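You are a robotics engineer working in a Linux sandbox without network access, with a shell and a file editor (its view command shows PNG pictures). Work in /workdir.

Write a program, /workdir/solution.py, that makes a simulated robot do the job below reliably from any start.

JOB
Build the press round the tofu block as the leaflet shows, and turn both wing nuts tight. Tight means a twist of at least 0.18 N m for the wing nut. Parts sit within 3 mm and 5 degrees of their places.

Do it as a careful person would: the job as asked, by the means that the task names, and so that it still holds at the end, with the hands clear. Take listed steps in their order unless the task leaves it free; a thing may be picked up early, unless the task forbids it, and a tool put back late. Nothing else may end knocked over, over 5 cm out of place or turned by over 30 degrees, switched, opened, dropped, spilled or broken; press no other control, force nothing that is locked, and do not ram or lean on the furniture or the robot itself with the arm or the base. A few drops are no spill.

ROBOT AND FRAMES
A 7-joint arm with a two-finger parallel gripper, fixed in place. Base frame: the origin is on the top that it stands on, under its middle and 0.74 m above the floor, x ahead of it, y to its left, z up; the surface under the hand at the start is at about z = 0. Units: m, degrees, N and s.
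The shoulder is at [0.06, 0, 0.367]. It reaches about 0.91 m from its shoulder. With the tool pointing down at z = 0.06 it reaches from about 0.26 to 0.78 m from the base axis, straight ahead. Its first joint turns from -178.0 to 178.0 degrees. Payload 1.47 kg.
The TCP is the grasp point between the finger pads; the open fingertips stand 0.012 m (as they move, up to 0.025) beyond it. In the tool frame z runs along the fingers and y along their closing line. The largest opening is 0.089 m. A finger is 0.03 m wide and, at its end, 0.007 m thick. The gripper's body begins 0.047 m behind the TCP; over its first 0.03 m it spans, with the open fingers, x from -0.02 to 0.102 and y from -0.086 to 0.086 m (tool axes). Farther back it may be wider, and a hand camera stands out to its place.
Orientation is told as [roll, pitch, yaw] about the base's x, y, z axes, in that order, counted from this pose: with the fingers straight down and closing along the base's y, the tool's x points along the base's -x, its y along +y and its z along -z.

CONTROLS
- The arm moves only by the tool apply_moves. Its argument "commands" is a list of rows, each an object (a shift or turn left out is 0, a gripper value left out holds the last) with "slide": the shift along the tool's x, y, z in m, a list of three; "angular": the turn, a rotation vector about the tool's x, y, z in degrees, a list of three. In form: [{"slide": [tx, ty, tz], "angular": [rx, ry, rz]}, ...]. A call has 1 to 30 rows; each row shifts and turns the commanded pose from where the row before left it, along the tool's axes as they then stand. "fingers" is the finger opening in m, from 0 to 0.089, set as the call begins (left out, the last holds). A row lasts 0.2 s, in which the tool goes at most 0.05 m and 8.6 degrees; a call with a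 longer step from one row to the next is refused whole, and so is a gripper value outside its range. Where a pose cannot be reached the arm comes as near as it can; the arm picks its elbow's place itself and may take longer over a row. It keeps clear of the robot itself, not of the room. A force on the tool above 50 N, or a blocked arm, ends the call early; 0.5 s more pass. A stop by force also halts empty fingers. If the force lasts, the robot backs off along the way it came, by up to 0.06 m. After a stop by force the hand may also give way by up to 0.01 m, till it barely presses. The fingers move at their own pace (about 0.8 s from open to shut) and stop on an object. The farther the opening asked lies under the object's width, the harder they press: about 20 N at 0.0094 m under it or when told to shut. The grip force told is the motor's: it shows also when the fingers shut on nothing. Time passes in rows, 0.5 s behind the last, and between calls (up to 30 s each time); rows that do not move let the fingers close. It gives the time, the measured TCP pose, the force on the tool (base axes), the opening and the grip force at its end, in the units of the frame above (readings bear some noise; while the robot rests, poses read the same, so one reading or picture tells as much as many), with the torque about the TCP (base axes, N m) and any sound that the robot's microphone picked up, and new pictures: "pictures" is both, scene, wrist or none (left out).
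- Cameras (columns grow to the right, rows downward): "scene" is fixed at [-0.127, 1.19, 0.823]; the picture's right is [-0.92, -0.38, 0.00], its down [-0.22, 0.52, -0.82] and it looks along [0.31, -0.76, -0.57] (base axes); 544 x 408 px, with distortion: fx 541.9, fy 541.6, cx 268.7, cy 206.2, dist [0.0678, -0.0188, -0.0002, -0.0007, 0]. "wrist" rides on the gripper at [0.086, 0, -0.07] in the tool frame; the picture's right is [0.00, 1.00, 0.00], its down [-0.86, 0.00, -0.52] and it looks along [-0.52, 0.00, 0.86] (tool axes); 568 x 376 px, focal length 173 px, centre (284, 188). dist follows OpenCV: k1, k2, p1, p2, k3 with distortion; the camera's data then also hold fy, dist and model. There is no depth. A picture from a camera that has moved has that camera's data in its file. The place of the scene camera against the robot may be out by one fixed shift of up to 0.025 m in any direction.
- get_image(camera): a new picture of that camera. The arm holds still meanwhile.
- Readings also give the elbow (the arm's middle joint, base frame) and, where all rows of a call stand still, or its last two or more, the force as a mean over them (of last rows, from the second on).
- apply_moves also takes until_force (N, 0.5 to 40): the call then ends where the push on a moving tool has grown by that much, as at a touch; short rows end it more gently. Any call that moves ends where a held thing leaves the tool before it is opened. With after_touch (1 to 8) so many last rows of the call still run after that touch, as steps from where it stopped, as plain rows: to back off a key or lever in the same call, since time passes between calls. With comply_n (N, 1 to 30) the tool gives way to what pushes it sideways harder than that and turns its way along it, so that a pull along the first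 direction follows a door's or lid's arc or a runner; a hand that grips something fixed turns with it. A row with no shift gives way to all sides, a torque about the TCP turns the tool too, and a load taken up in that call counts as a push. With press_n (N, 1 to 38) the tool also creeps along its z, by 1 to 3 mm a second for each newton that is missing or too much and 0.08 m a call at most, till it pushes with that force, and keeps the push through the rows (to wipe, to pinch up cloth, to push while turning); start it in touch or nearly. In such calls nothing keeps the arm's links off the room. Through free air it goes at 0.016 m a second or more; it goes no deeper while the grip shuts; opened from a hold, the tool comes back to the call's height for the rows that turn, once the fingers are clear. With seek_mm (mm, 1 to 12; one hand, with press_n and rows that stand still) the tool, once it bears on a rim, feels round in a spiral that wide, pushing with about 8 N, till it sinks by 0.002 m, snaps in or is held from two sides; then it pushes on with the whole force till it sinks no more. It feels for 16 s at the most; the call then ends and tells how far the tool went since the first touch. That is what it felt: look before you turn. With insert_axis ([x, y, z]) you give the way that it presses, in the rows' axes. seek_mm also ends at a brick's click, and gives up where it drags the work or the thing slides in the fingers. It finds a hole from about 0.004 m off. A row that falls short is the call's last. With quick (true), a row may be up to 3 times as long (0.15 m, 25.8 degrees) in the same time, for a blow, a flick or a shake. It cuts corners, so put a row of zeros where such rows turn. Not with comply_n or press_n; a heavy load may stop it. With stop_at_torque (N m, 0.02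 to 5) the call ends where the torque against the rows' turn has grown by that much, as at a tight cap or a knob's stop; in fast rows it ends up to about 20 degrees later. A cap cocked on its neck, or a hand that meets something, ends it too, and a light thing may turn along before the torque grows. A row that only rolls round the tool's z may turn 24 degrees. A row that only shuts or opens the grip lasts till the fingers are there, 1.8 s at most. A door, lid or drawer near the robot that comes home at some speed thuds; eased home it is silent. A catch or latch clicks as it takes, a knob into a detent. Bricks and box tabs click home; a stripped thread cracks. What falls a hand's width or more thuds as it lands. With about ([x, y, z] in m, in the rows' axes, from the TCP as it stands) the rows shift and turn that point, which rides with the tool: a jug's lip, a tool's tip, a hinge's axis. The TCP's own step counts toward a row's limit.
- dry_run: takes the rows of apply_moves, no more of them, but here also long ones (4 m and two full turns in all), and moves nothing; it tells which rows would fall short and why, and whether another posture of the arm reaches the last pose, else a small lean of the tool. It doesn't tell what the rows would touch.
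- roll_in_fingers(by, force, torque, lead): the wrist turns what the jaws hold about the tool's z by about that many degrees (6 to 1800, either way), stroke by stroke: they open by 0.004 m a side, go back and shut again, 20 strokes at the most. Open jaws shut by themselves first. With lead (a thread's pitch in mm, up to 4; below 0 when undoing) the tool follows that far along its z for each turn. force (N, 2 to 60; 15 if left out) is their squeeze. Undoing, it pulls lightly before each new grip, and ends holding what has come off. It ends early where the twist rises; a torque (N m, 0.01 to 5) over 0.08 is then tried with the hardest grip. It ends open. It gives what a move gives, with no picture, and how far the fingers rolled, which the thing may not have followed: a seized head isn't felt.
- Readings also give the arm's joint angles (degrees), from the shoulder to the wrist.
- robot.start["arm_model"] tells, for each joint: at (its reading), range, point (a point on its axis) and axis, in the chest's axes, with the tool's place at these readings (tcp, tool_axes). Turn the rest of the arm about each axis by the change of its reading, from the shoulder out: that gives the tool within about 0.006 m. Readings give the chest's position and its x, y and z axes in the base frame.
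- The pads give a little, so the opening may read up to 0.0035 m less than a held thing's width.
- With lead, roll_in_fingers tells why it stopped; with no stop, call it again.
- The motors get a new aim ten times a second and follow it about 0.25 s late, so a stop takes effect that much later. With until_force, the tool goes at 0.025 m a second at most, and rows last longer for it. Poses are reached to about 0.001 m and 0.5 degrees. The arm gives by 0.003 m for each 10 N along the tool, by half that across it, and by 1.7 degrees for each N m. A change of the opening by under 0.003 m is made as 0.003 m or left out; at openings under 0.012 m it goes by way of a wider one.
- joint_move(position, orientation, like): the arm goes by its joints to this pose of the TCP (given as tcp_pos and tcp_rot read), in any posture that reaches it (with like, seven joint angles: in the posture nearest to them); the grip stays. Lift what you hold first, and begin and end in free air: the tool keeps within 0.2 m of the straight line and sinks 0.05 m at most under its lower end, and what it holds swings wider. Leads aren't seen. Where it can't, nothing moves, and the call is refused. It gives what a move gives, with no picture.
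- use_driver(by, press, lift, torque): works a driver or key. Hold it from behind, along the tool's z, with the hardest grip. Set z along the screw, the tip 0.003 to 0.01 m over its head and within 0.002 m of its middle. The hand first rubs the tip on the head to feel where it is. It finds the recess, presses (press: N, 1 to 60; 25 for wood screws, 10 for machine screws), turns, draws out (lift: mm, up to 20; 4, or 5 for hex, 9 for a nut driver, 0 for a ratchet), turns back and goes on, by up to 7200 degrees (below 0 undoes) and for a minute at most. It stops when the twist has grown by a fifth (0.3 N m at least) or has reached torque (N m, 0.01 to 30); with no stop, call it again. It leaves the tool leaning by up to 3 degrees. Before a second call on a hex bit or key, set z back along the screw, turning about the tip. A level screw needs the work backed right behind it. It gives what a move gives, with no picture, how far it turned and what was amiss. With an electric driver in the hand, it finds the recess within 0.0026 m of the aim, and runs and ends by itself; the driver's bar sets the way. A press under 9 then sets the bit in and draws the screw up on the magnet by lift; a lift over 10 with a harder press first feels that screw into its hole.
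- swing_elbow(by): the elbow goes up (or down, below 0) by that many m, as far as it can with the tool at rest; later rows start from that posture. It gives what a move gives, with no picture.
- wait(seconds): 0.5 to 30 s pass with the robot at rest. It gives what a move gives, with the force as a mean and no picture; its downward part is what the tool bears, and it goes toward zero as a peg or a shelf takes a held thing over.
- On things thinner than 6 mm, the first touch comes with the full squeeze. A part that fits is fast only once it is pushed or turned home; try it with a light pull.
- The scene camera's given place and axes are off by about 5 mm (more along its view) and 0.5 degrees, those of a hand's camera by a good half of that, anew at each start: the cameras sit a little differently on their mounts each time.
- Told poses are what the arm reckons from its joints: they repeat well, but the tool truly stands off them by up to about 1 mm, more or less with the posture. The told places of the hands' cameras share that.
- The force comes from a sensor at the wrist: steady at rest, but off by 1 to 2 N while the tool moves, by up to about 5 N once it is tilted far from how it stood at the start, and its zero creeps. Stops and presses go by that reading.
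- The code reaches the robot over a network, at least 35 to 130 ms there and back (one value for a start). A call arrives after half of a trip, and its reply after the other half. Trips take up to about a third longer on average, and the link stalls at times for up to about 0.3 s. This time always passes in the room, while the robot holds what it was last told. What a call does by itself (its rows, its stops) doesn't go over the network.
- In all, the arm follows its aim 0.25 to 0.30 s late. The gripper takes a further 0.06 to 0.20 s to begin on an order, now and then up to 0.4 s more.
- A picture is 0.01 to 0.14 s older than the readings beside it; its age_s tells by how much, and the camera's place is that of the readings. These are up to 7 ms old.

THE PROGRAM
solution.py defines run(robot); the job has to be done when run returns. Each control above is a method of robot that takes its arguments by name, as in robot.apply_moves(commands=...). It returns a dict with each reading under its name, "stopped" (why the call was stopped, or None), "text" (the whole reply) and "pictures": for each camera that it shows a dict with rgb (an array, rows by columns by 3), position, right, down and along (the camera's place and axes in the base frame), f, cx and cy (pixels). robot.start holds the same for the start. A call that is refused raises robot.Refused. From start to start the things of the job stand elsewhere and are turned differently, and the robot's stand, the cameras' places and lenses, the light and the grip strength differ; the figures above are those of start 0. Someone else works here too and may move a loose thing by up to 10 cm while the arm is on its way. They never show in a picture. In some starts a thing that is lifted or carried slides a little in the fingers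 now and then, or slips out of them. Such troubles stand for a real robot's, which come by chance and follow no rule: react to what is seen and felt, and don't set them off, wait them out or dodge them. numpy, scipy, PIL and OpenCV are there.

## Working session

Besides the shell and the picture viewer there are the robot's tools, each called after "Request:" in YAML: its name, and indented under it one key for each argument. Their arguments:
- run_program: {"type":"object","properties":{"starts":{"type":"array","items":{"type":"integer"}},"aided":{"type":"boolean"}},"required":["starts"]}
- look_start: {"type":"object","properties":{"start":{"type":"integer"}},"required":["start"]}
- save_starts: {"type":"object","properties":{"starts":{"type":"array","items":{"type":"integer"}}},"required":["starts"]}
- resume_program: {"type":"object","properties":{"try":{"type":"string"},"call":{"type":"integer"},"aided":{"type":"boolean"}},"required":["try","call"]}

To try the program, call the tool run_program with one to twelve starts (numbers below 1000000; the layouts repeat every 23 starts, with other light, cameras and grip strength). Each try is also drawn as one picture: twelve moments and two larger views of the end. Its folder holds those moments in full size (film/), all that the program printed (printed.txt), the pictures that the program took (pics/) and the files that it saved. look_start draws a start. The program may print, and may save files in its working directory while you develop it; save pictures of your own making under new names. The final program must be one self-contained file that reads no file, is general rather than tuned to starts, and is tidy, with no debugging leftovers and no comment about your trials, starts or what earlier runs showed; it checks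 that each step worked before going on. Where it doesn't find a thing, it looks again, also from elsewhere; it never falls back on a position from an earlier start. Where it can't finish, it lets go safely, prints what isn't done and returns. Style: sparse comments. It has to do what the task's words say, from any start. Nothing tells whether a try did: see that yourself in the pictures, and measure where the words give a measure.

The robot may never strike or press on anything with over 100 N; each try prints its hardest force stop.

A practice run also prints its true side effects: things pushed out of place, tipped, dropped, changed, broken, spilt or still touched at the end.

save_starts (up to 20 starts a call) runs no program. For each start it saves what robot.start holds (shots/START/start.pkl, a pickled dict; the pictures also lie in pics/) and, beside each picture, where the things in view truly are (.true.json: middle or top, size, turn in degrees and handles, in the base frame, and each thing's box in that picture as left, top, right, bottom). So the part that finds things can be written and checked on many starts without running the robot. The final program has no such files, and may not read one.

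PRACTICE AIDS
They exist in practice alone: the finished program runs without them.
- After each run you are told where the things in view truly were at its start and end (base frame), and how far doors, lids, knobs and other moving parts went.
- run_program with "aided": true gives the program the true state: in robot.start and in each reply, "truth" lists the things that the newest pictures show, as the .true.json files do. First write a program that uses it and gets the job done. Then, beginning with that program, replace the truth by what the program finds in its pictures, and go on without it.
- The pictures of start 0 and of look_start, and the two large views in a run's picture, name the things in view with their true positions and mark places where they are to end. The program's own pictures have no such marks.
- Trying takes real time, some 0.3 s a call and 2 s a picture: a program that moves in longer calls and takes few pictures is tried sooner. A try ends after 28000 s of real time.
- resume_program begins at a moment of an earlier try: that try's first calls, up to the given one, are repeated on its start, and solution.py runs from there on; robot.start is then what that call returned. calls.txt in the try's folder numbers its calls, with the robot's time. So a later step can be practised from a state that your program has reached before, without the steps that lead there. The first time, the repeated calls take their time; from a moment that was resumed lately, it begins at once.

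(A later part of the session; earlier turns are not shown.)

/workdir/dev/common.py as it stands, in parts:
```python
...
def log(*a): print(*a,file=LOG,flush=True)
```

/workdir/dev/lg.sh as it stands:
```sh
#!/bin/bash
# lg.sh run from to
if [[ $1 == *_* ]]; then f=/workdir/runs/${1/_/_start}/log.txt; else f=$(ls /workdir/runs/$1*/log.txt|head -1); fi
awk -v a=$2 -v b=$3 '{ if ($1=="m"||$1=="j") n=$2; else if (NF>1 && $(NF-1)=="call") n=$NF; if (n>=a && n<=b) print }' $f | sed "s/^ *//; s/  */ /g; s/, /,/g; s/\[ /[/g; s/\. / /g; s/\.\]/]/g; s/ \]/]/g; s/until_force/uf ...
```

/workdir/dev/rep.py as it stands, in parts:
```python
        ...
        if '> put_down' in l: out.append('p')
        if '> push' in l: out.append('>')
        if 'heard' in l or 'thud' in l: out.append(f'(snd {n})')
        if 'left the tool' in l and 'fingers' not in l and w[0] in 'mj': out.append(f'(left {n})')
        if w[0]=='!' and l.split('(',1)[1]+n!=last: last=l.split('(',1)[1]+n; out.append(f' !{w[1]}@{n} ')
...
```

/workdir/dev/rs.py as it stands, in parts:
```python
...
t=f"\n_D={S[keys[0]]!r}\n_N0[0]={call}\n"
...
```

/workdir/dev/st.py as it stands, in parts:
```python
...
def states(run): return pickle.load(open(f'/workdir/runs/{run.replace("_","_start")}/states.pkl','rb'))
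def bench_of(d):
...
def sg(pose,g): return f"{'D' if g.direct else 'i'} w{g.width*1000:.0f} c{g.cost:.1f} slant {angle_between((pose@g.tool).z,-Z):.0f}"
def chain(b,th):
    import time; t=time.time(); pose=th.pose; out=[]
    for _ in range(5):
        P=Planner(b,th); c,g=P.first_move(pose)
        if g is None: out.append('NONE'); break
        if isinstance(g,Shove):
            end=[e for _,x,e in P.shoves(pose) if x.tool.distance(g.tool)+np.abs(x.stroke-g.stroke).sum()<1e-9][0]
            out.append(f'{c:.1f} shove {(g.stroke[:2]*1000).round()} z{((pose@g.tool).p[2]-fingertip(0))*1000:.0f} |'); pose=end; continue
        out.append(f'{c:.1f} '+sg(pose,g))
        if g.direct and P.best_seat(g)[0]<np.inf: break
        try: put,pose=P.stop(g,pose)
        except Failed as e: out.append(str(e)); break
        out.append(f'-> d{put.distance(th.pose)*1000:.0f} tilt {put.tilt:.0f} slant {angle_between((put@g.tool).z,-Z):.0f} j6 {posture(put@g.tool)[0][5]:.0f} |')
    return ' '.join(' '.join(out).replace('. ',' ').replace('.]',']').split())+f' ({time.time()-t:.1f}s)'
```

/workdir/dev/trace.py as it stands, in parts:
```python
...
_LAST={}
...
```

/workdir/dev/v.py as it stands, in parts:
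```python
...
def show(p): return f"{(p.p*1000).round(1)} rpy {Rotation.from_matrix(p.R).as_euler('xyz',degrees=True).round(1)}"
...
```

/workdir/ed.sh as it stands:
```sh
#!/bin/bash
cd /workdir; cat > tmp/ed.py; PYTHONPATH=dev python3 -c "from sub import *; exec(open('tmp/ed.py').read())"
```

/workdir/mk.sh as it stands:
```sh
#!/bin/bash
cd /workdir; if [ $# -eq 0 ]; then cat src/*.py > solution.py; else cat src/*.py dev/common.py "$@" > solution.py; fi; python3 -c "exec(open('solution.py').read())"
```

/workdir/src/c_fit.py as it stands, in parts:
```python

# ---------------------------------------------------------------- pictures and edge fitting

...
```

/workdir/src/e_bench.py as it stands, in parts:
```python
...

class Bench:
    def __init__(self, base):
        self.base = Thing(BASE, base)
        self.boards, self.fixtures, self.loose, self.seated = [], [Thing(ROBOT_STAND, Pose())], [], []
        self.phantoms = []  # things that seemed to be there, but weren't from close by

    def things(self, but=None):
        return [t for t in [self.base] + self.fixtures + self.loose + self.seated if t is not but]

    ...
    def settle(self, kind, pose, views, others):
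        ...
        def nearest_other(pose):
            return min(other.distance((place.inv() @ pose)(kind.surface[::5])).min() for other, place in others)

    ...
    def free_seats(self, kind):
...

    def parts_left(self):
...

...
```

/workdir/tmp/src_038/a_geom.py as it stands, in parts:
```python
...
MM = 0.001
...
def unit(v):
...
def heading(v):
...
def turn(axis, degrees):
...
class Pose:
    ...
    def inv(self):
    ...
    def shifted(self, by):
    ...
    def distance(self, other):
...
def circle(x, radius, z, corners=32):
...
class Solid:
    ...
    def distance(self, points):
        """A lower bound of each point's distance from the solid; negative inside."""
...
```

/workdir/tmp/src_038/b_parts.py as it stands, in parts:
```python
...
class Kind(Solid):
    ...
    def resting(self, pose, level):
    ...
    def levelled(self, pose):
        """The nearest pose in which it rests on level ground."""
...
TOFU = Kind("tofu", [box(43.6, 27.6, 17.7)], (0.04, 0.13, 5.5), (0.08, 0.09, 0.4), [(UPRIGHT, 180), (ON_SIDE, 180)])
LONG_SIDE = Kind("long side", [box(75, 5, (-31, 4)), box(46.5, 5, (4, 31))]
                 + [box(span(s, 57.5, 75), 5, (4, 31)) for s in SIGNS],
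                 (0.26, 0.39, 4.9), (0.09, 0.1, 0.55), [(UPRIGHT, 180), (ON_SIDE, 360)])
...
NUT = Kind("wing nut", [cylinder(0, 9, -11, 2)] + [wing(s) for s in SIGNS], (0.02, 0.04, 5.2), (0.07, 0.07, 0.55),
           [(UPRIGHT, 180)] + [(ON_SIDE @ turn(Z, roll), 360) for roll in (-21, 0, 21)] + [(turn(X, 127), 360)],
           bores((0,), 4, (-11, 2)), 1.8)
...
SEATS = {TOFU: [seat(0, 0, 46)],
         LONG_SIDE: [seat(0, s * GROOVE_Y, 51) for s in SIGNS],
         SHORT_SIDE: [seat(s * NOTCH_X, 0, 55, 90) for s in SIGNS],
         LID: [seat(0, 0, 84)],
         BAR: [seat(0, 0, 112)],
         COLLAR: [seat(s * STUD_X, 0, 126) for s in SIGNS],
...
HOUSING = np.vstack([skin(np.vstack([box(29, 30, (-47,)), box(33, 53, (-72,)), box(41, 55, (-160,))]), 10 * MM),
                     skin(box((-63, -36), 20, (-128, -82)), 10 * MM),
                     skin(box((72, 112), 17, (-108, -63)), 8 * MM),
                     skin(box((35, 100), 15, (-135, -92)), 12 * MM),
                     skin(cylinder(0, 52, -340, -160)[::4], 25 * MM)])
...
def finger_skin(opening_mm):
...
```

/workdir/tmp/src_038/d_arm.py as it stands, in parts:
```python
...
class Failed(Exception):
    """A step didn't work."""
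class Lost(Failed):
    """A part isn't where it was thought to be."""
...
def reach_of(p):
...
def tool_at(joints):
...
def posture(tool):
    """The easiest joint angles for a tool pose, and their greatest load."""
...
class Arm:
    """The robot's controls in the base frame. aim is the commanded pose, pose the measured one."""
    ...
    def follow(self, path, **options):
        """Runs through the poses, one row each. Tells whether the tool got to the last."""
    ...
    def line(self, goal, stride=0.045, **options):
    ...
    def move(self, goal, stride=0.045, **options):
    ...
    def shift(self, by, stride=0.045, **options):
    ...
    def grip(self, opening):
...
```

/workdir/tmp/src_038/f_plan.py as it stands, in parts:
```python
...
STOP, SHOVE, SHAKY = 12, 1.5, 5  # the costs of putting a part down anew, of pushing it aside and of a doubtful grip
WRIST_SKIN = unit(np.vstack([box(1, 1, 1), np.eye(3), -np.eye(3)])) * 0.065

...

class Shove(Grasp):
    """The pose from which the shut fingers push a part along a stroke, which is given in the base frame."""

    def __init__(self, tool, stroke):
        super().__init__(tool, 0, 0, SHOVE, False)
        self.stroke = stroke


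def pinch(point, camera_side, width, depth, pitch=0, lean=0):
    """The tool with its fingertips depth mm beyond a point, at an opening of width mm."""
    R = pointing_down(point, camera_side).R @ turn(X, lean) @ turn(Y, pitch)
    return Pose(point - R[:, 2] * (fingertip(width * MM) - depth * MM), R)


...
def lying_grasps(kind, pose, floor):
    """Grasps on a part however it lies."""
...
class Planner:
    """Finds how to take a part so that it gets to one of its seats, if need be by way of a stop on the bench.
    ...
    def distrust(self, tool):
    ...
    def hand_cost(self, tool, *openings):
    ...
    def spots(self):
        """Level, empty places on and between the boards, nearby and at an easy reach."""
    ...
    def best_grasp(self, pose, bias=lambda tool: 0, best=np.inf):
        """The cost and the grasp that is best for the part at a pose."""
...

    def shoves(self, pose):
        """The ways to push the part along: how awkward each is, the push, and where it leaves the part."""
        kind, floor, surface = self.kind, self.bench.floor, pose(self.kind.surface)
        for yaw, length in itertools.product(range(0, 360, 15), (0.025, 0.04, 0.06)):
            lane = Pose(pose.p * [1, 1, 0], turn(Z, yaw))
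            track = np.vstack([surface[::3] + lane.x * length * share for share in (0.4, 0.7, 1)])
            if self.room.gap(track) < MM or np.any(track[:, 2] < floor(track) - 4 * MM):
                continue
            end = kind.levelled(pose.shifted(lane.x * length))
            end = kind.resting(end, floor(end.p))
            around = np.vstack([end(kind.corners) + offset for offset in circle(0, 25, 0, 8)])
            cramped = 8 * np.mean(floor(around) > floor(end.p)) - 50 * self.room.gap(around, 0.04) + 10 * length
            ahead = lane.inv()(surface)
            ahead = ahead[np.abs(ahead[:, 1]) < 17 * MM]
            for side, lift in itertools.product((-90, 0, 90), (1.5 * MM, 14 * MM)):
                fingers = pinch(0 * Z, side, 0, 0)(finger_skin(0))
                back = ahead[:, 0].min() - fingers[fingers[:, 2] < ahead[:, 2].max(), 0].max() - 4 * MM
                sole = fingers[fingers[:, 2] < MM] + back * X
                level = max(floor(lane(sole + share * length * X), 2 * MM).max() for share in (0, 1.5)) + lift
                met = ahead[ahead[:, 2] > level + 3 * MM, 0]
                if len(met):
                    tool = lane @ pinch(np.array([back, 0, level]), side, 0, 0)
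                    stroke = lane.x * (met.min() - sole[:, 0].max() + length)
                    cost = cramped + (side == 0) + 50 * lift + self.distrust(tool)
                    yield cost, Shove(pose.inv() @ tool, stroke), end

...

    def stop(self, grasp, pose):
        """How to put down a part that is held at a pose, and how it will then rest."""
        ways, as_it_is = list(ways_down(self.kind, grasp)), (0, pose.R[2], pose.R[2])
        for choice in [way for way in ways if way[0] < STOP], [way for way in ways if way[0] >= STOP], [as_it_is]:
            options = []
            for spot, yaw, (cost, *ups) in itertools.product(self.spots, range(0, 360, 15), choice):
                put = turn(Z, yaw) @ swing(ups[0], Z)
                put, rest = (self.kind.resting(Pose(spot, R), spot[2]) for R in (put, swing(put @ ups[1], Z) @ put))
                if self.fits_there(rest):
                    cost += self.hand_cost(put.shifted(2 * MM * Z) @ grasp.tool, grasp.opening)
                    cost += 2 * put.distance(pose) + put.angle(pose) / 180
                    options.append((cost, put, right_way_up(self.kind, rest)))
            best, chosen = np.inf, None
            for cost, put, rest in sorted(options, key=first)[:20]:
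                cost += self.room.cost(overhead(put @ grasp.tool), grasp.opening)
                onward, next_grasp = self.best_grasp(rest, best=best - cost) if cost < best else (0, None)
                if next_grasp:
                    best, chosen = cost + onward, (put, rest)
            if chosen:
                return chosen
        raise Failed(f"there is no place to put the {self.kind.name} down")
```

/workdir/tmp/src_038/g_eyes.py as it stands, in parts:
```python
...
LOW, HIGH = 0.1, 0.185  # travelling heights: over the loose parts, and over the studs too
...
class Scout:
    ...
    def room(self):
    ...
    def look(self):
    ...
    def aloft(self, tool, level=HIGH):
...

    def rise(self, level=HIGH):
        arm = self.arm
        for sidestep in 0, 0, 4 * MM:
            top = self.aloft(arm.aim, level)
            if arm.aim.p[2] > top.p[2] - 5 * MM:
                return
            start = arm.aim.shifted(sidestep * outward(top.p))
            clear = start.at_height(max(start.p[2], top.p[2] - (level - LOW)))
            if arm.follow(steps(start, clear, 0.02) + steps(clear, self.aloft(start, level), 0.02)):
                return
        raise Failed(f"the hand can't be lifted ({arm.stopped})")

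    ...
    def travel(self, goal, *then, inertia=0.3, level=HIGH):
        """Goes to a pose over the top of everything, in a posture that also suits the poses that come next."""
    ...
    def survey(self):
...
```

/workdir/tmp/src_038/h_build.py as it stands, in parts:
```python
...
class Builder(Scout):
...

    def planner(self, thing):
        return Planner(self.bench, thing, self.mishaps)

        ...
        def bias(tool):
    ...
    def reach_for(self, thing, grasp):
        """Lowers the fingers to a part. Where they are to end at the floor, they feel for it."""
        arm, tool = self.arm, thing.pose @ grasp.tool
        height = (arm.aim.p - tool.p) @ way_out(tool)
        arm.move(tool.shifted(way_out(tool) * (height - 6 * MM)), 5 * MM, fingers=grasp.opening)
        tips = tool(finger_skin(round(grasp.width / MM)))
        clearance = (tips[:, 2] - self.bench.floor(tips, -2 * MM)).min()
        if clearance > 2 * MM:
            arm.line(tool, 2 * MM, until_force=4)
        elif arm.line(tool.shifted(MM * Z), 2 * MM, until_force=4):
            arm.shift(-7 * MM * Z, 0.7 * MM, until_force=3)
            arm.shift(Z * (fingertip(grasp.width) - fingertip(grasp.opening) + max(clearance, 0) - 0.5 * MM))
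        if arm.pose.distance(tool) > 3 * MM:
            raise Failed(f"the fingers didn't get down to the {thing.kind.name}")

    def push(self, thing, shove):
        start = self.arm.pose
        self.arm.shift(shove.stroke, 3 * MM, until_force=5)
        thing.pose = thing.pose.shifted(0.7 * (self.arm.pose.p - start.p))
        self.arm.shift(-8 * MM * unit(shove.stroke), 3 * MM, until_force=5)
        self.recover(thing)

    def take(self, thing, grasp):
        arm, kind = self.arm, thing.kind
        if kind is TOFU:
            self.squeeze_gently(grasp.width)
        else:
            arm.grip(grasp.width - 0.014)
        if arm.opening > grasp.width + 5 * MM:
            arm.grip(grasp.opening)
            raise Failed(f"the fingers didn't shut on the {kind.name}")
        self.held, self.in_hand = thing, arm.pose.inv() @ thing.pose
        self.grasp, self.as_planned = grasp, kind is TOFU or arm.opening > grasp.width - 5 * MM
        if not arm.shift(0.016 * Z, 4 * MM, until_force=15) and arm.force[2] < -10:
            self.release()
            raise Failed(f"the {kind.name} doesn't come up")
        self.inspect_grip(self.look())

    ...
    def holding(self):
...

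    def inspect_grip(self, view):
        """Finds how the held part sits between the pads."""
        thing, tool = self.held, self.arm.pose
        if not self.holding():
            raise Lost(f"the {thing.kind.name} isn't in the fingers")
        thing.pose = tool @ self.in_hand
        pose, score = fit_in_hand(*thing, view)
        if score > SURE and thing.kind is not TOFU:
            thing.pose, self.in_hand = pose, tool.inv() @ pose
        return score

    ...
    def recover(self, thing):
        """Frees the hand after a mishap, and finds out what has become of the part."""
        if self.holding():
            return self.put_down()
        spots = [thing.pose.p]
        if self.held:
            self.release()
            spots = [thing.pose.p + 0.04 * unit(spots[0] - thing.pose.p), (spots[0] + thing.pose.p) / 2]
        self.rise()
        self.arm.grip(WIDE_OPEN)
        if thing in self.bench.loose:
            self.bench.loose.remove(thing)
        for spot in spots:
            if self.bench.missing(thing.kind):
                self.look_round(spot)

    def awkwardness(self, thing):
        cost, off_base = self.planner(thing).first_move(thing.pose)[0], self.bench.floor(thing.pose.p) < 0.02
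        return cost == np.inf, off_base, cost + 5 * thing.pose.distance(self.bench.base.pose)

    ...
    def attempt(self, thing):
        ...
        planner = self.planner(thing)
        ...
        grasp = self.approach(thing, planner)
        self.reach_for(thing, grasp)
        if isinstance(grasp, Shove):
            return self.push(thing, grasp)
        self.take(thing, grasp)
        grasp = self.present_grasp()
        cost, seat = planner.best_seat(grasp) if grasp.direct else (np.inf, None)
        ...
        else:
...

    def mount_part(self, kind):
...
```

```bash
cd /workdir; for r in 025_start3 030_start1 030_start2 030_start4 034_start13 034_start17; do grep -m1 -B1 -A2 'left the tool' runs/$r/log.txt | sed 's/  */ /g' | cut -c1-190; echo; done
```

```text
 m 52 10 [ 28. 0. -159.] {} t 108.3 [249.2 135.3 217.4] [0.1, 10.0, 23.8] w 49.0 g 4.5 F [0.6, 0.1, -2.0] T [-0.02, 0.07, -0.01] 
 j 53 t 111.6 [292. 311. 216.] [ 62. 13. -17. 120. -163. -39. 126.] [ 1. -0. -1. 0. 0. -0. -2.] w 47.2 g 0.0 the held thing left the tool; the commanded pose is now the heard: thud
 ! travel Failed('the arm stopped on its way (the held thing left the tool; the commanded pose is now the measured one)')
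 ! line_up Failed('the arm stopped on its way (the held thing left the tool; the commanded pose is now the measured one)')

 m 51 2 [0. 0. 0.] {} t 107.4 [208.6 0.9 47.3] [-19.0, -0.1, -94.5] w 60.0 g 0.6 F [0.1, -0.2, -0.3] T [0.01, 0.04, 0.02] 
 m 52 5 [0. 0. 0.] {'fingers': 0.0569} t 108.6 [208.6 0.9 47.4] [-19.0, -0.1, -94.5] w 56.8 g 2.2 F [-0.2, -0.4, 1.0] T [-0.02, 0.04, 0.02] stopped in row 4: the held thing left the tool; th
 m 53 2 [0. 0. 0.] {} t 109.6 [208.6 0.9 47.4] [-19.0, -0.1, -94.5] w 56.8 g 2.4 F [-0.3, 0.2, 0.6] T [0.01, 0.0, -0.02] 
 m 54 5 [0. 0. 0.] {'fingers': 0.0538} t 111.5 [208.6 0.8 47.5] [-18.9, -0.1, -94.5] w 54.1 g 3.0 F [-0.4, -0.6, 0.8] T [-0.02, -0.04, 0.02] 

 m 52 2 [0. 0. 0.] {} t 110.2 [252.1 -36.6 39.7] [-0.3, 20.1, 26.3] w 50.4 g 3.4 F [-0.5, -0.5, 0.3] T [0.09, -0.06, 0.02] 
 m 53 5 [0. 0. 0.] {'fingers': 0.0475} t 111.9 [251.9 -36.6 39.3] [-0.2, 20.1, 26.3] w 49.9 g 7.2 F [-0.5, -0.6, -0.6] T [0.06, -0.01, -0.01] stopped in row 5: the held thing left the tool; 
 m 54 2 [0. 0. 0.] {} t 113.1 [252. -36.5 39.3] [-0.3, 20.1, 26.3] w 50.8 g 8.7 F [-0.2, -0.9, -0.5] T [0.0, 0.01, 0.01] stopped in row 2: the held thing left the tool; the commande
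 m 55 5 [ 5.5 -0.1 -15. ] {'until_force': 15} t 114.7 [251.5 -36.9 55.6] [-0.2, 20.2, 26.3] w 47.1 g 3.3 F [-0.5, -0.5, -2.2] T [0.05, -0.02, -0.01] 

 m 51 5 [0. 0. 0.] {'fingers': 0.0562} t 111.1 [217.6 64.8 45.4] [-15.2, 9.6, -93.3] w 56.4 g 2.1 F [-0.9, -0.7, -0.1] T [0.05, 0.02, -0.01] 
 m 52 2 [0. 0. 0.] {} t 111.8 [217.6 64.8 45.4] [-15.1, 9.6, -93.3] w 56.4 g 2.0 F [-0.7, -0.5, 0.0] T [0.03, -0.03, -0.02] stopped in row 2: the held thing left the tool; the commande
 m 53 5 [0. 0. 0.] {'fingers': 0.0531} t 113.7 [217.6 64.8 45.6] [-15.1, 9.6, -93.3] w 54.5 g 2.7 F [-0.6, -0.6, 1.0] T [0.02, -0.02, -0.01] 
 m 54 2 [0. 0. 0.] {} t 114.7 [217.6 64.8 45.6] [-15.1, 9.6, -93.3] w 54.5 g 3.1 F [-0.6, -0.5, 0.2] T [0.05, -0.03, -0.02] 

 m 53 5 [0. 0. 0.] {'fingers': 0.0573} t 117.5 [203.1 33.1 47.8] [-22.0, 0.0, -89.9] w 57.6 g 2.1 F [-0.5, -0.4, 0.5] T [0.07, -0.03, -0.02] 
 m 54 2 [0. 0. 0.] {} t 118.1 [203.2 33.1 47.8] [-22.0, 0.0, -89.9] w 57.6 g 2.5 F [-1.0, -0.3, 0.8] T [0.07, -0.07, -0.06] stopped in row 1: the held thing left the tool; the commande
 m 55 5 [0. 0. 0.] {'fingers': 0.0542} t 119.9 [203.3 33. 48. ] [-21.9, 0.0, -89.9] w 54.7 g 2.7 F [-0.3, -0.3, 1.1] T [0.01, -0.02, -0.03] 
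 m 56 2 [0. 0. 0.] {} t 120.5 [203.2 33. 48. ] [-21.9, 0.0, -89.9] w 54.7 g 3.0 F [-0.2, -0.5, 0.7] T [0.05, 0.0, -0.02] stopped in row 1: the held thing left the tool; the commande

 m 53 2 [0. 0. 0.] {} t 115.2 [205.6 -9. 47.6] [-22.0, 0.0, -89.8] w 60.8 g 0.4 F [-0.2, -0.2, 0.7] T [0.05, -0.1, 0.0] 
 m 54 5 [0. 0. 0.] {'fingers': 0.0573} t 116.4 [205.7 -9.1 47.8] [-22.0, 0.0, -89.8] w 57.6 g 1.9 F [0.5, -0.2, 0.9] T [0.0, 0.0, -0.01] stopped in row 4: the held thing left the tool; the c
 m 55 2 [0. 0. 0.] {} t 117.4 [205.6 -9.1 47.9] [-22.1, 0.0, -89.8] w 57.2 g 1.6 F [-0.5, -0.1, 0.7] T [0.02, -0.06, -0.02] 
 m 56 5 [0. 0. 0.] {'fingers': 0.0542} t 119.2 [205.8 -9.1 48. ] [-22.1, 0.0, -89.8] w 55.6 g 2.4 F [0.4, 0.0, 1.4] T [0.03, -0.02, 0.01] 
```

```bash
cd /workdir; export OMP_NUM_THREADS=1 OPENBLAS_NUM_THREADS=1; ./ed.sh <<'E'
sub('f_plan','''np.linspace(-0.6, 0.6, 9) * kind.radius''','''np.linspace(-0.9, 0.9, 13) * kind.radius''')
E
cat > dev/t42.py <<'E'
from st import *
S=states('038_3'); print([k for k in S if k[0]>115][:8])
b=bench_of(S[(121,'approach')]) if (121,'approach') in S else None
th=[t for t in b.loose if t.kind is LONG_SIDE][0]; print(show(th.pose))
print(chain(b,th))
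P=Planner(b,th)
for g in lying_grasps(th.kind,th.pose,b.floor):
    tool=th.pose@g.tool
    pts=tool(np.vstack([finger_skin(round(o/MM)) for o in (g.width,g.opening)]+[HOUSING]))
    gap=P.room.gap(pts)
    if gap>0: print(show(g.tool),sg(th.pose,g),round(gap*1000,1),posture(tool)[1])
E
cd dev; python3 t42.py
```

```text
[(121, 'mount_part'), (121, 'approach'), (125, 'recover'), (131, 'approach'), (134, 'recover'), (140, 'approach'), (140, 'recover'), (145, 'approach')]
[294.3 628.1  31.9] rpy [104.9   3.3  89.9]
32.1 shove [ 0 77] z11 | 30.4 i w62 c4.6 slant 30 -> d344 tilt 90 slant 60 j6 60 | 13.4 i w10 c0.3 slant 30 -> d590 tilt 0 slant 60 j6 61 | 1.7 D w10 c0.0 slant 0 (8.0s)
[77.8 16.7 -0. ] rpy [ 90.    0.  -56.5] i w62 c2.3 slant 61 3.2 inf
[74.4 18.3 -0. ] rpy [ 90.    0.  -41.5] i w62 c1.8 slant 47 1.9 inf
[82.4 18.9  0. ] rpy [ 90.    0.  -26.5] i w62 c8.3 slant 33 4.2 inf
[77.6 17.1 -0. ] rpy [ 90.    0.  -11.5] i w62 c1.6 slant 21 0.4 inf
[77.6 17.1 -0. ] rpy [-90.    0.  168.5] i w62 c1.6 slant 21 0.4 inf
[82.4 18.9  0. ] rpy [-90.    0.  153.5] i w62 c8.3 slant 33 4.2 inf
[74.4 18.3 -0. ] rpy [-90.    0.  138.5] i w62 c1.8 slant 47 1.6 inf
[77.8 16.7 -0. ] rpy [-90.    0.  123.5] i w62 c2.3 slant 61 3.2 inf
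```

```bash
cd /workdir; dev/lg.sh 038_3 121 221 170 | grep 'recognise\|> attempt' | head -14
```

```text
> attempt long side [294.3 628.1 31.9] rpy [104.9 3.3 89.9] call 121
= recognise 0.8075 long side [295.4 632.2 22.3] rpy [103.9 -0 90.2] TRUE d [-1.6 -0.8 0.3] yaw -91.0 tilt 104 v35
> attempt long side [296 633.7 29] rpy [109.6 3.1 89.8] call 131
= recognise 0.7324 long side [295.2 631.3 22.4] rpy [103.7 0.3 90.5] TRUE d [-1.8 -1.7 0.4] yaw -91.0 tilt 104 v38
> attempt long side [297.9 633.5 24.5] rpy [103.3 2.5 90.4] call 140
> attempt long side [297.7 632.9 23.3] rpy [105.2 -0.2 90] call 145
> attempt long side [297.5 633.1 23.3] rpy [105.3 -0.1 90.1] call 150
> attempt long side [297.7 632.7 23.2] rpy [104.6 -0.5 90] call 155
> attempt long side [295.9 633.4 28.8] rpy [109.6 2.6 89.9] call 160
= recognise 0.8398 long side [294.6 630.3 23.4] rpy [106.2 0 90.3] TRUE d [-2.4 -2.7 1.4] yaw -91.0 tilt 104 v49
> attempt long side [298.1 633.5 24.4] rpy [102.5 2.2 90.5] call 169
> attempt long side [297.8 632.9 23.3] rpy [103.8 -0.2 90.1] call 174
> attempt long side [298.3 633 24.5] rpy [102.2 1.9 90.5] call 179
> attempt long side [297.5 632.7 23.3] rpy [105.2 -0.2 90] call 184
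```

```bash
cd /workdir; cat dev/common.py; cat > dev/e34.py <<'E'
def exp(b,*_):
    arm=b.arm
    def where():
        b.look(); log([(t['centre'],t['yaw'],t['tilt']) for t in _LAST['truth'] if 'long' in t['name'] and t['centre'][1]>0.42])
    tool=pinch(np.array([0.295,0.62,0.028]),-90,0,0)
    b.travel(b.aloft(tool),tool); arm.move(tool.shifted(0.02*Z),0.02,fingers=0); where()
    arm.shift(-0.03*Z,1*MM,until_force=3)
    arm.shift(-0.03*Y,3*MM,press_n=5); arm.aim=arm.pose; where()
    arm.shift(-0.03*Y,3*MM,press_n=3); arm.aim=arm.pose; where()
    arm.shift(-0.03*Y,3*MM,press_n=10); arm.aim=arm.pose; where()
    b.rise()
E
python3 dev/rs.py 038_3 121 dev/e34.py
```

```text
import pickle
np.set_printoptions(suppress=True,linewidth=200,precision=4)
def show(p): return f"{(p.p*1000).round(1)} rpy {Rotation.from_matrix(p.R).as_euler('xyz',degrees=True).round(1)}"
TRUTH={}
def note(r):
    t=r.get('truth') or []
    for n in set(x['name'] for x in t):
        new=[x for x in t if x['name']==n]
        old=[o for o in TRUTH.get(n,[]) if all(np.linalg.norm(np.subtract(o['centre'],x['centre']))>0.005 for x in new)]
        TRUTH[n]=(new+old)[:2 if n in('wing nut','black collar') or 'side' in n else 1]
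LOG=open('log.txt','w') if __name__!='__main__' else None
def log(*a): print(*a,file=LOG,flush=True)
[(121, 'mount_part'), (121, 'approach')]
```

Request:
resume_program:
  try: "038_start3"
  call: 121
  aided: true

```text
start 3: the program ran to its end; ended at 311 s after 13 calls; force stops 0; side effects: none; picture: runs/039_start3/film.png
truly, at the start (base frame, m): tofu press base middle [0.294, 0.321, 0.07], turned -93.0 degrees; tofu block middle [0.241, 0.132, 0.028], turned -156.0 degrees; long mould side middle [0.192, 0.624, 0.041], turned -92.0 degrees; short mould side middle [0.342, 0.62, 0.037], turned -92.0 degrees; black collar middle [0.342, 0.113, 0.016], turned -54.0 degrees; long mould side middle [0.267, 0.622, 0.041], turned -92.0 degrees; short mould side middle [0.417, 0.617, 0.037], turned -92.0 degrees; black collar middle [0.291, -0.034, 0.016], turned -22.0 degrees; press lid middle [0.223, -0.02, 0.03], turned -92.0 degrees; press bar middle [0.484, -0.022, 0.016], turned 105.0 degrees; wing nut middle [0.38, -0.045, 0.019], turned -45.0 degrees; wing nut middle [0.342, -0.16, 0.009], turned -170.0 degrees
truly, at the end (base frame, m): tofu press base middle [0.294, 0.321, 0.07], turned -93.0 degrees; long mould side middle [0.258, 0.323, 0.051], turned -93.0 degrees; short mould side middle [0.342, 0.619, 0.037], turned -92.0 degrees; black collar middle [0.342, 0.113, 0.016], turned -54.0 degrees; long mould side middle [0.298, 0.547, 0.022], turned -92.0 degrees; short mould side middle [0.417, 0.617, 0.037], turned -92.0 degrees; press lid middle [0.223, -0.02, 0.03], turned -92.0 degrees; press bar middle [0.484, -0.021, 0.016], turned 105.0 degrees; wing nut middle [0.342, -0.16, 0.009], turned -170.0 degrees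; green board middle [0.307, 0.641, 0.011], turned -92.0 degrees; tofu press leaflet middle [0.588, 0.33, 0.133], turned -90.0 degrees
cpu 0 pics 4 clock 310.9
```

```bash
cd /workdir; dev/lg.sh 039 121 150 200
```

```text
> travel [293.9 617.2 210] rpy [-180 0 -90] [295 620 52.3] rpy [-180 0 -90] call 121
m 122 6 [0.1 -0.2 -82.2] {} [258.6 322.7 209.9] [-0.1,0.0,-92.9] w 22.0 g 0.1 F [0.2,-0.1,-0.1] T [0.03,0.04,-0.02] 
j 123 [294 618 210] [78 45 -13 72 10 64 154] [0 -0 -0 0 -0 -0 -0] w 22.0 g 0.0 
m 124 7 [-2.8 -1.1 137.7] {fingers: 0} [294.7 621.6 73.1] [-0.2,-0.3,90.2] w 0.0 g 21.2 F [0.4,0.3,0.6] T [-0.02,0.06,-0.02] 
[([0.297,0.633,0.022],-91.0,104)]
m 126 30 [0 0 29] {uf: 3} [295.1 620.5 54.1] [-0.2,-0.1,90.2] w 0.0 g 21.5 F [0.1,-0.3,0.8] T [0.02,0.02,-0.01] stopped in row 22 F
m 127 11 [30 0 0] {press_n: 5} [295.7 592.4 53.5] [0.0,-0.4,90.1] w 0.0 g 21.5 F [1.4,1.9,4.4] T [0.08,0.07,-0.02] 
[([0.298,0.605,0.022],-92.0,104)]
m 129 11 [30 0.1 -0.2] {press_n: 3} [295.2 561.9 53.3] [0.0,-0.3,90.1] w 0.0 g 21.9 F [1.2,1.7,3.2] T [0.04,0.04,-0.03] 
[([0.297,0.575,0.022],-92.0,104)]
m 131 11 [30 0.1 -0.2] {press_n: 10} [295.7 535.4 53.3] [0.0,-0.6,90.2] w 0.0 g 21.9 F [0.8,3.3,8.9] T [0.01,0.08,-0.02] 
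[([0.298,0.548,0.022],-91.0,103)]
m 133 9 [-1.6 0 -156.1] {} [294.2 531.5 202.2] [-0.1,-0.1,90.2] w 0.0 g 21.9 F [0.4,-0.1,0.0] T [0.03,0.06,-0.02] 
m 134 2 [0 0 -7.1] {} [294.1 531.9 208.9] [-0.1,-0.1,90.2] w 0.0 g 22.1 F [0.4,0.1,0.2] T [0.0,0.05,-0.02] 
```

```bash
cd /workdir; export OMP_NUM_THREADS=1 OPENBLAS_NUM_THREADS=1; ./ed.sh <<'E'
cut('f_plan','class Shove(Grasp):','def pinch(','''class Shove(Grasp):
    """The pose from which the shut fingers move a part along a stroke, which is given in the base frame.

    They push it from behind, or drag it by bearing on its top."""

    def __init__(self, tool, stroke, cost, drag):
        super().__init__(tool, 0, 0, SHOVE + cost, False)
        self.stroke, self.drag = stroke, drag


''')
cut('f_plan','    def shoves(self, pose):','    def stop(self','''    def shoves(self, pose, lane, length):
        """The ways in which the fingers can move the part along a lane's x axis."""
        ahead = (lane.inv() @ pose)(self.kind.surface)
        ahead = ahead[np.abs(ahead[:, 1]) < 17 * MM]
        for side in -90, 0, 90, 180:
            fingers = pinch(0 * Z, side, 0, 0)(finger_skin(0))
            sole = fingers[fingers[:, 2] < MM]
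            back = ahead[:, 0].min() - fingers[fingers[:, 2] < ahead[:, 2].max(), 0].max() - 4 * MM
            floor = max(self.bench.floor(lane(sole + x * X), 2 * MM).max() for x in (back, back + 1.5 * length))
            for lift in 1.5 * MM, 14 * MM:
                met = ahead[ahead[:, 2] > floor + lift + 3 * MM, 0]
                if len(met):
                    tool = pose.inv() @ lane @ pinch(np.array([back, 0, floor + lift]), side, 0, 0)
                    stroke = lane.x * (met.min() - sole[:, 0].max() - back + length)
                    yield Shove(tool, stroke, (side % 180 == 0) + 50 * lift, False)
            for lead in (0, 0.6 * ahead[:, 0].max()) if self.kind not in (NUT, TOFU) else ():
                under = ahead[np.all(np.abs(ahead - lead * X)[:, :2] < sole[:, :2].max(0), axis=1), 2]
                if len(under):
                    tool = pose.inv() @ lane @ pinch(np.array([lead, 0, under.max()]), side, 0, 0)
                    yield Shove(tool, lane.x * length, 0.5, True)

    def slides(self, pose):
        """The free lanes from a pose: how cramped the part would be at each one's end, its pose there, and shoves."""
        kind, floor, surface = self.kind, self.bench.floor, pose(self.kind.surface[::3])
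        others = self.bench.things(self.thing)
        least = np.clip(clearance(surface, others) - 1.5 * MM, -4 * MM, MM)
        for yaw in heading(pose.x) + np.arange(0, 360, 15):
            lane = Pose(pose.p * [1, 1, 0], turn(Z, yaw))
            for length in (0.025, 0.04, 0.06) + (0.085, 0.11) * int(kind.radius > 0.06):
                track = np.vstack([surface + lane.x * (length - short) for short in (0, 0.008, 0.016)])
                if clearance(track, others) < least or np.any(track[:, 2] < floor(track) - 4 * MM):
                    break
                moved = pose.shifted(lane.x * length)
                end = kind.resting(kind.levelled(moved), floor(moved.p))
                end = end if clearance(end(kind.surface[::3]), others) > 0 else moved
                around = np.vstack([end(kind.corners) + offset for offset in circle(0, 25, 0, 8)])
                cramped = 8 * np.mean(floor(around) > floor(end.p)) - 50 * self.room.gap(around, 0.04)
                yield cramped + 10 * (length + max(0, reach_of(end.p) - 0.55)), end, self.shoves(pose, lane, length)

    def first_move(self, pose, bias=lambda tool: 0):
        """The cost and the best grasp, or a shove where that leads to a surer one."""
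        best, chosen = self.best_grasp(pose, bias)
        if chosen and chosen.cost + self.distrust(pose @ chosen.tool) < SHAKY and best < 2 * STOP:
            return best, chosen
        options = [(cramped + shove.cost + bias(pose @ shove.tool) + self.distrust(pose @ shove.tool), shove, end)
                   for cramped, end, shoves in self.slides(pose) for shove in shoves]
        rated = []
        for _, shove, end in sorted(options, key=first):
            if end in rated or len(rated) >= (4 if best < LAST_RESORT else 24):
                continue
            tool = pose @ shove.tool
            cost = shove.cost + bias(tool) + max(self.hand_cost(tool.shifted(s * shove.stroke), 0) for s in (0, 0.5, 1)) / 2
            if cost < np.inf:
                rated.append(end)
                onward, grasp = self.best_grasp(end, best=best - cost - 0.5)
                if grasp or not chosen:
                    best, chosen = cost + min(onward, LAST_RESORT), shove
        return best, chosen

''')
sub('f_plan','''WRIST_SKIN =''','''LAST_RESORT = 100  # the cost of a shove that only makes room
WRIST_SKIN =''')
sub('e_bench','''class Bench:''','''def clearance(points, things):
    return min(kind.distance(pose.inv()(points)).min() for kind, pose in things)


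class Bench:''')
sub('e_bench','''min(other.distance((place.inv() @ pose)(kind.surface[::5])).min() for other, place in others)''','''clearance(pose(kind.surface[::5]), others)''')
sub('h_build','''        clearance = (tips[:, 2] - self.bench.floor(tips, -2 * MM)).min()
        if clearance > 2 * MM:''','''        spare = (tips[:, 2] - self.bench.floor(tips, -2 * MM)).min()
        if spare > 2 * MM:''')
sub('h_build','max(clearance, 0)','max(spare, 0)')
cut('h_build','    def push(self','    def take(self','''    def push(self, thing, shove):
        arm, start = self.arm, thing.pose @ shove.tool
        if shove.drag:
            if arm.line(start.shifted(4 * MM * Z), 2 * MM, until_force=3, fingers=0):
                arm.shift(-0.012 * Z, 0.7 * MM, until_force=3)
            arm.shift(shove.stroke, 4 * MM, press_n=4)
            arm.aim = arm.pose
        else:
            self.reach_for(thing, shove)
            arm.shift(shove.stroke, 3 * MM, until_force=5)
            arm.shift(-8 * MM * unit(shove.stroke), 3 * MM, until_force=5)
        thing.pose = thing.pose.shifted(arm.pose.p - start.p)
        self.recover(thing)

''')
sub('h_build','''        self.reach_for(thing, grasp)
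        if isinstance(grasp, Shove):
            return self.push(thing, grasp)
''','''        if isinstance(grasp, Shove):
            return self.push(thing, grasp)
        self.reach_for(thing, grasp)
''')
sub('h_build','''    def planner(self, thing):''','''    def rise(self, level=HIGH):
        super().rise(level)
        if self.held:
            self.check_grip()

    def planner(self, thing):''')
sub('h_build','''        if not self.holding():
            raise Lost(f"the {thing.kind.name} isn't in the fingers")
''','''        self.check_grip()
''')
sub('h_build','''    def inspect_grip(self, view):''','''    def check_grip(self):
        if not self.holding():
            raise Lost(f"the {self.held.kind.name} isn't in the fingers")

    def inspect_grip(self, view):''')
sub('h_build','''            spots = [thing.pose.p + 0.04 * unit(spots[0] - thing.pose.p), (spots[0] + thing.pose.p) / 2]''','''            spots[:0] = thing.pose.p + 0.04 * unit(spots[0] - thing.pose.p), (spots[0] + thing.pose.p) / 2''')
sub('h_build','return cost == np.inf, off_base','return cost >= LAST_RESORT, off_base')
sub('dev/st.py','''end=[e for _,x,e in P.shoves(pose) if''','''end=[e for _,e,X_ in P.slides(pose) for x in X_ if''')
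sub('dev/st.py','''{c:.1f} shove''','''{c:.1f} {"drag" if g.drag else "shove"}''')
E
cat > dev/t42.py <<'E'
from st import *
S=states('038_3')
b=bench_of(S[(121,'approach')])
th=[t for t in b.loose if t.kind is LONG_SIDE][0]; th.pose=Pose([0.2954,0.6322,0.0223],Rotation.from_euler('xyz',[103.9,0,90.2],degrees=True).as_matrix())
print(chain(b,th))
E
cd dev; python3 t42.py; cat t30.py; cat t26.py
```

```text
51.6 drag [-15 -58] z31 | 49.4 i w62 c0.8 slant 14 -> d280 tilt 104 slant 14 j6 17 | 27.2 i w62 c0.5 slant 20 -> d597 tilt 90 slant 75 j6 74 | 13.4 i w10 c0.3 slant 30 -> d594 tilt 0 slant 60 j6 61 | 1.7 D w10 c0.0 slant 0 (12.4s)
from t28 import *
for s in map(int,sys.argv[1:]):
    b=true_bench(s)
    for k in SEATS:
        for th in [t for t in b.loose if t.kind is k]:
            if k is TOFU or th.pose.tilt>45: print(s,k.name[-4:],round(th.pose.tilt),chain(b,th))
            b.loose.remove(th); b.seated.append(Thing(k,b.base.pose@b.free_seats(k)[0]))
from st import *
S=states('025_9'); b=bench_of(S[min(S)])
rng=np.random.default_rng(int(sys.argv[1]))
for kind,Rs in ((LONG_SIDE,[ON_SIDE,ON_SIDE,turn(X,70),turn(X,45),UPSIDE_DOWN]),(SHORT_SIDE,[ON_SIDE,ON_SIDE,turn(X,110)]),(LID,[turn(X,122),turn(Y,124),UPSIDE_DOWN]),(BAR,[ON_SIDE]),(TOFU,[ON_SIDE]),(COLLAR,[ON_SIDE]),(NUT,[turn(X,127),ON_SIDE@turn(Z,21)])):
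    th=[t for t in b.loose if t.kind is kind][0]; old=th.pose
    for R in Rs:
        th.pose=kind.resting(Pose([0.3,-0.45,0],turn(Z,rng.uniform(0,360))@R),0)
        print(kind.name,round(th.pose.tilt),chain(b,th))
    th.pose=old
```

```bash
cd /workdir; cat > dev/drop.py <<'E'

_DROP=dict(left=[],armed=None,rng=None)
def _drop(b,by):
    w=b.arm.opening
    b.arm.follow([b.arm.aim.shifted(by*i) for i in (1,2,3)],fingers=float(min(w+0.012,0.089)))
    b.arm.grip(b.grasp.width-0.014 if b.held.kind is not TOFU else w); log('  (DROPPED)',b.held.kind.name,'call',_LAST['n'])
_take0=Builder.take
def _take(b,thing,grasp):
    _take0(b,thing,grasp); r=_DROP['rng']
    if thing.kind in _DROP['left'] and (len(b.bench.free_seats(thing.kind))==1 or r.random()<0.5):
        _DROP['left'].remove(thing.kind)
        if r.random()<0.35:
            b.arm.shift(Z*r.uniform(0,0.045),0.02); _drop(b,0.012*Z); raise Lost('dropped')
        _DROP['armed']=r.uniform(0.15,0.95)
Builder.take=_take
_swing0=Arm.swing_to
def _swing(arm,joints,splits=3):
    g=_DROP['armed']
    if g is None or not _B[0].held: return _swing0(arm,joints,splits)
    _DROP['armed']=None; q=arm.joints+(joints-arm.joints)*g
    _swing0(arm,q); d=tool_at(joints).p-arm.aim.p
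    _drop(_B[0],unit(d)*min(0.025,np.linalg.norm(d)/3)); raise Failed('dropped')
Arm.swing_to=_swing
def _run(robot):
    r=_DROP['rng']=np.random.default_rng(int(robot.start['pictures']['wrist']['rgb'].sum()))
    _DROP['left']=_CHOOSE(r); last=list(SEATS).index(_DROP['left'][-1]); log('drops',[k.name for k in _DROP['left']])
    b=Builder(robot); b.survey()
    try:
        while b.bench.parts_left() and list(SEATS).index(b.bench.parts_left()[0])<=last: b.mount_part(b.bench.parts_left()[0])
        print('DONE')
    except Failed as e: print('STOP',e)
    b.rise()
_print=print
def print(*a,**k):
    if not str(a[0]).startswith('Trying'): _print(*a,**k)
E
echo "_CHOOSE=lambda r:[[LONG_SIDE],[SHORT_SIDE]][r.integers(2)]" > tmp/ch.py
./ed.sh <<'E'
sub('dev/rep.py','''        if '> push' in l''','''        if 'DROPPED' in l: out.append(f'(DROP {n})')
        if '> push' in l''')
sub('dev/rep.py','''        if 'heard' in l or 'thud' in l: out.append(f'(snd {n})')''','''        if 'heard' in l or 'thud' in l: out.append(f'(snd {n})')
        if '= confirm' in l: out.append('+')''')
E
./mk.sh dev/trace.py dev/drop.py tmp/ch.py
```

```text
(no output)
```

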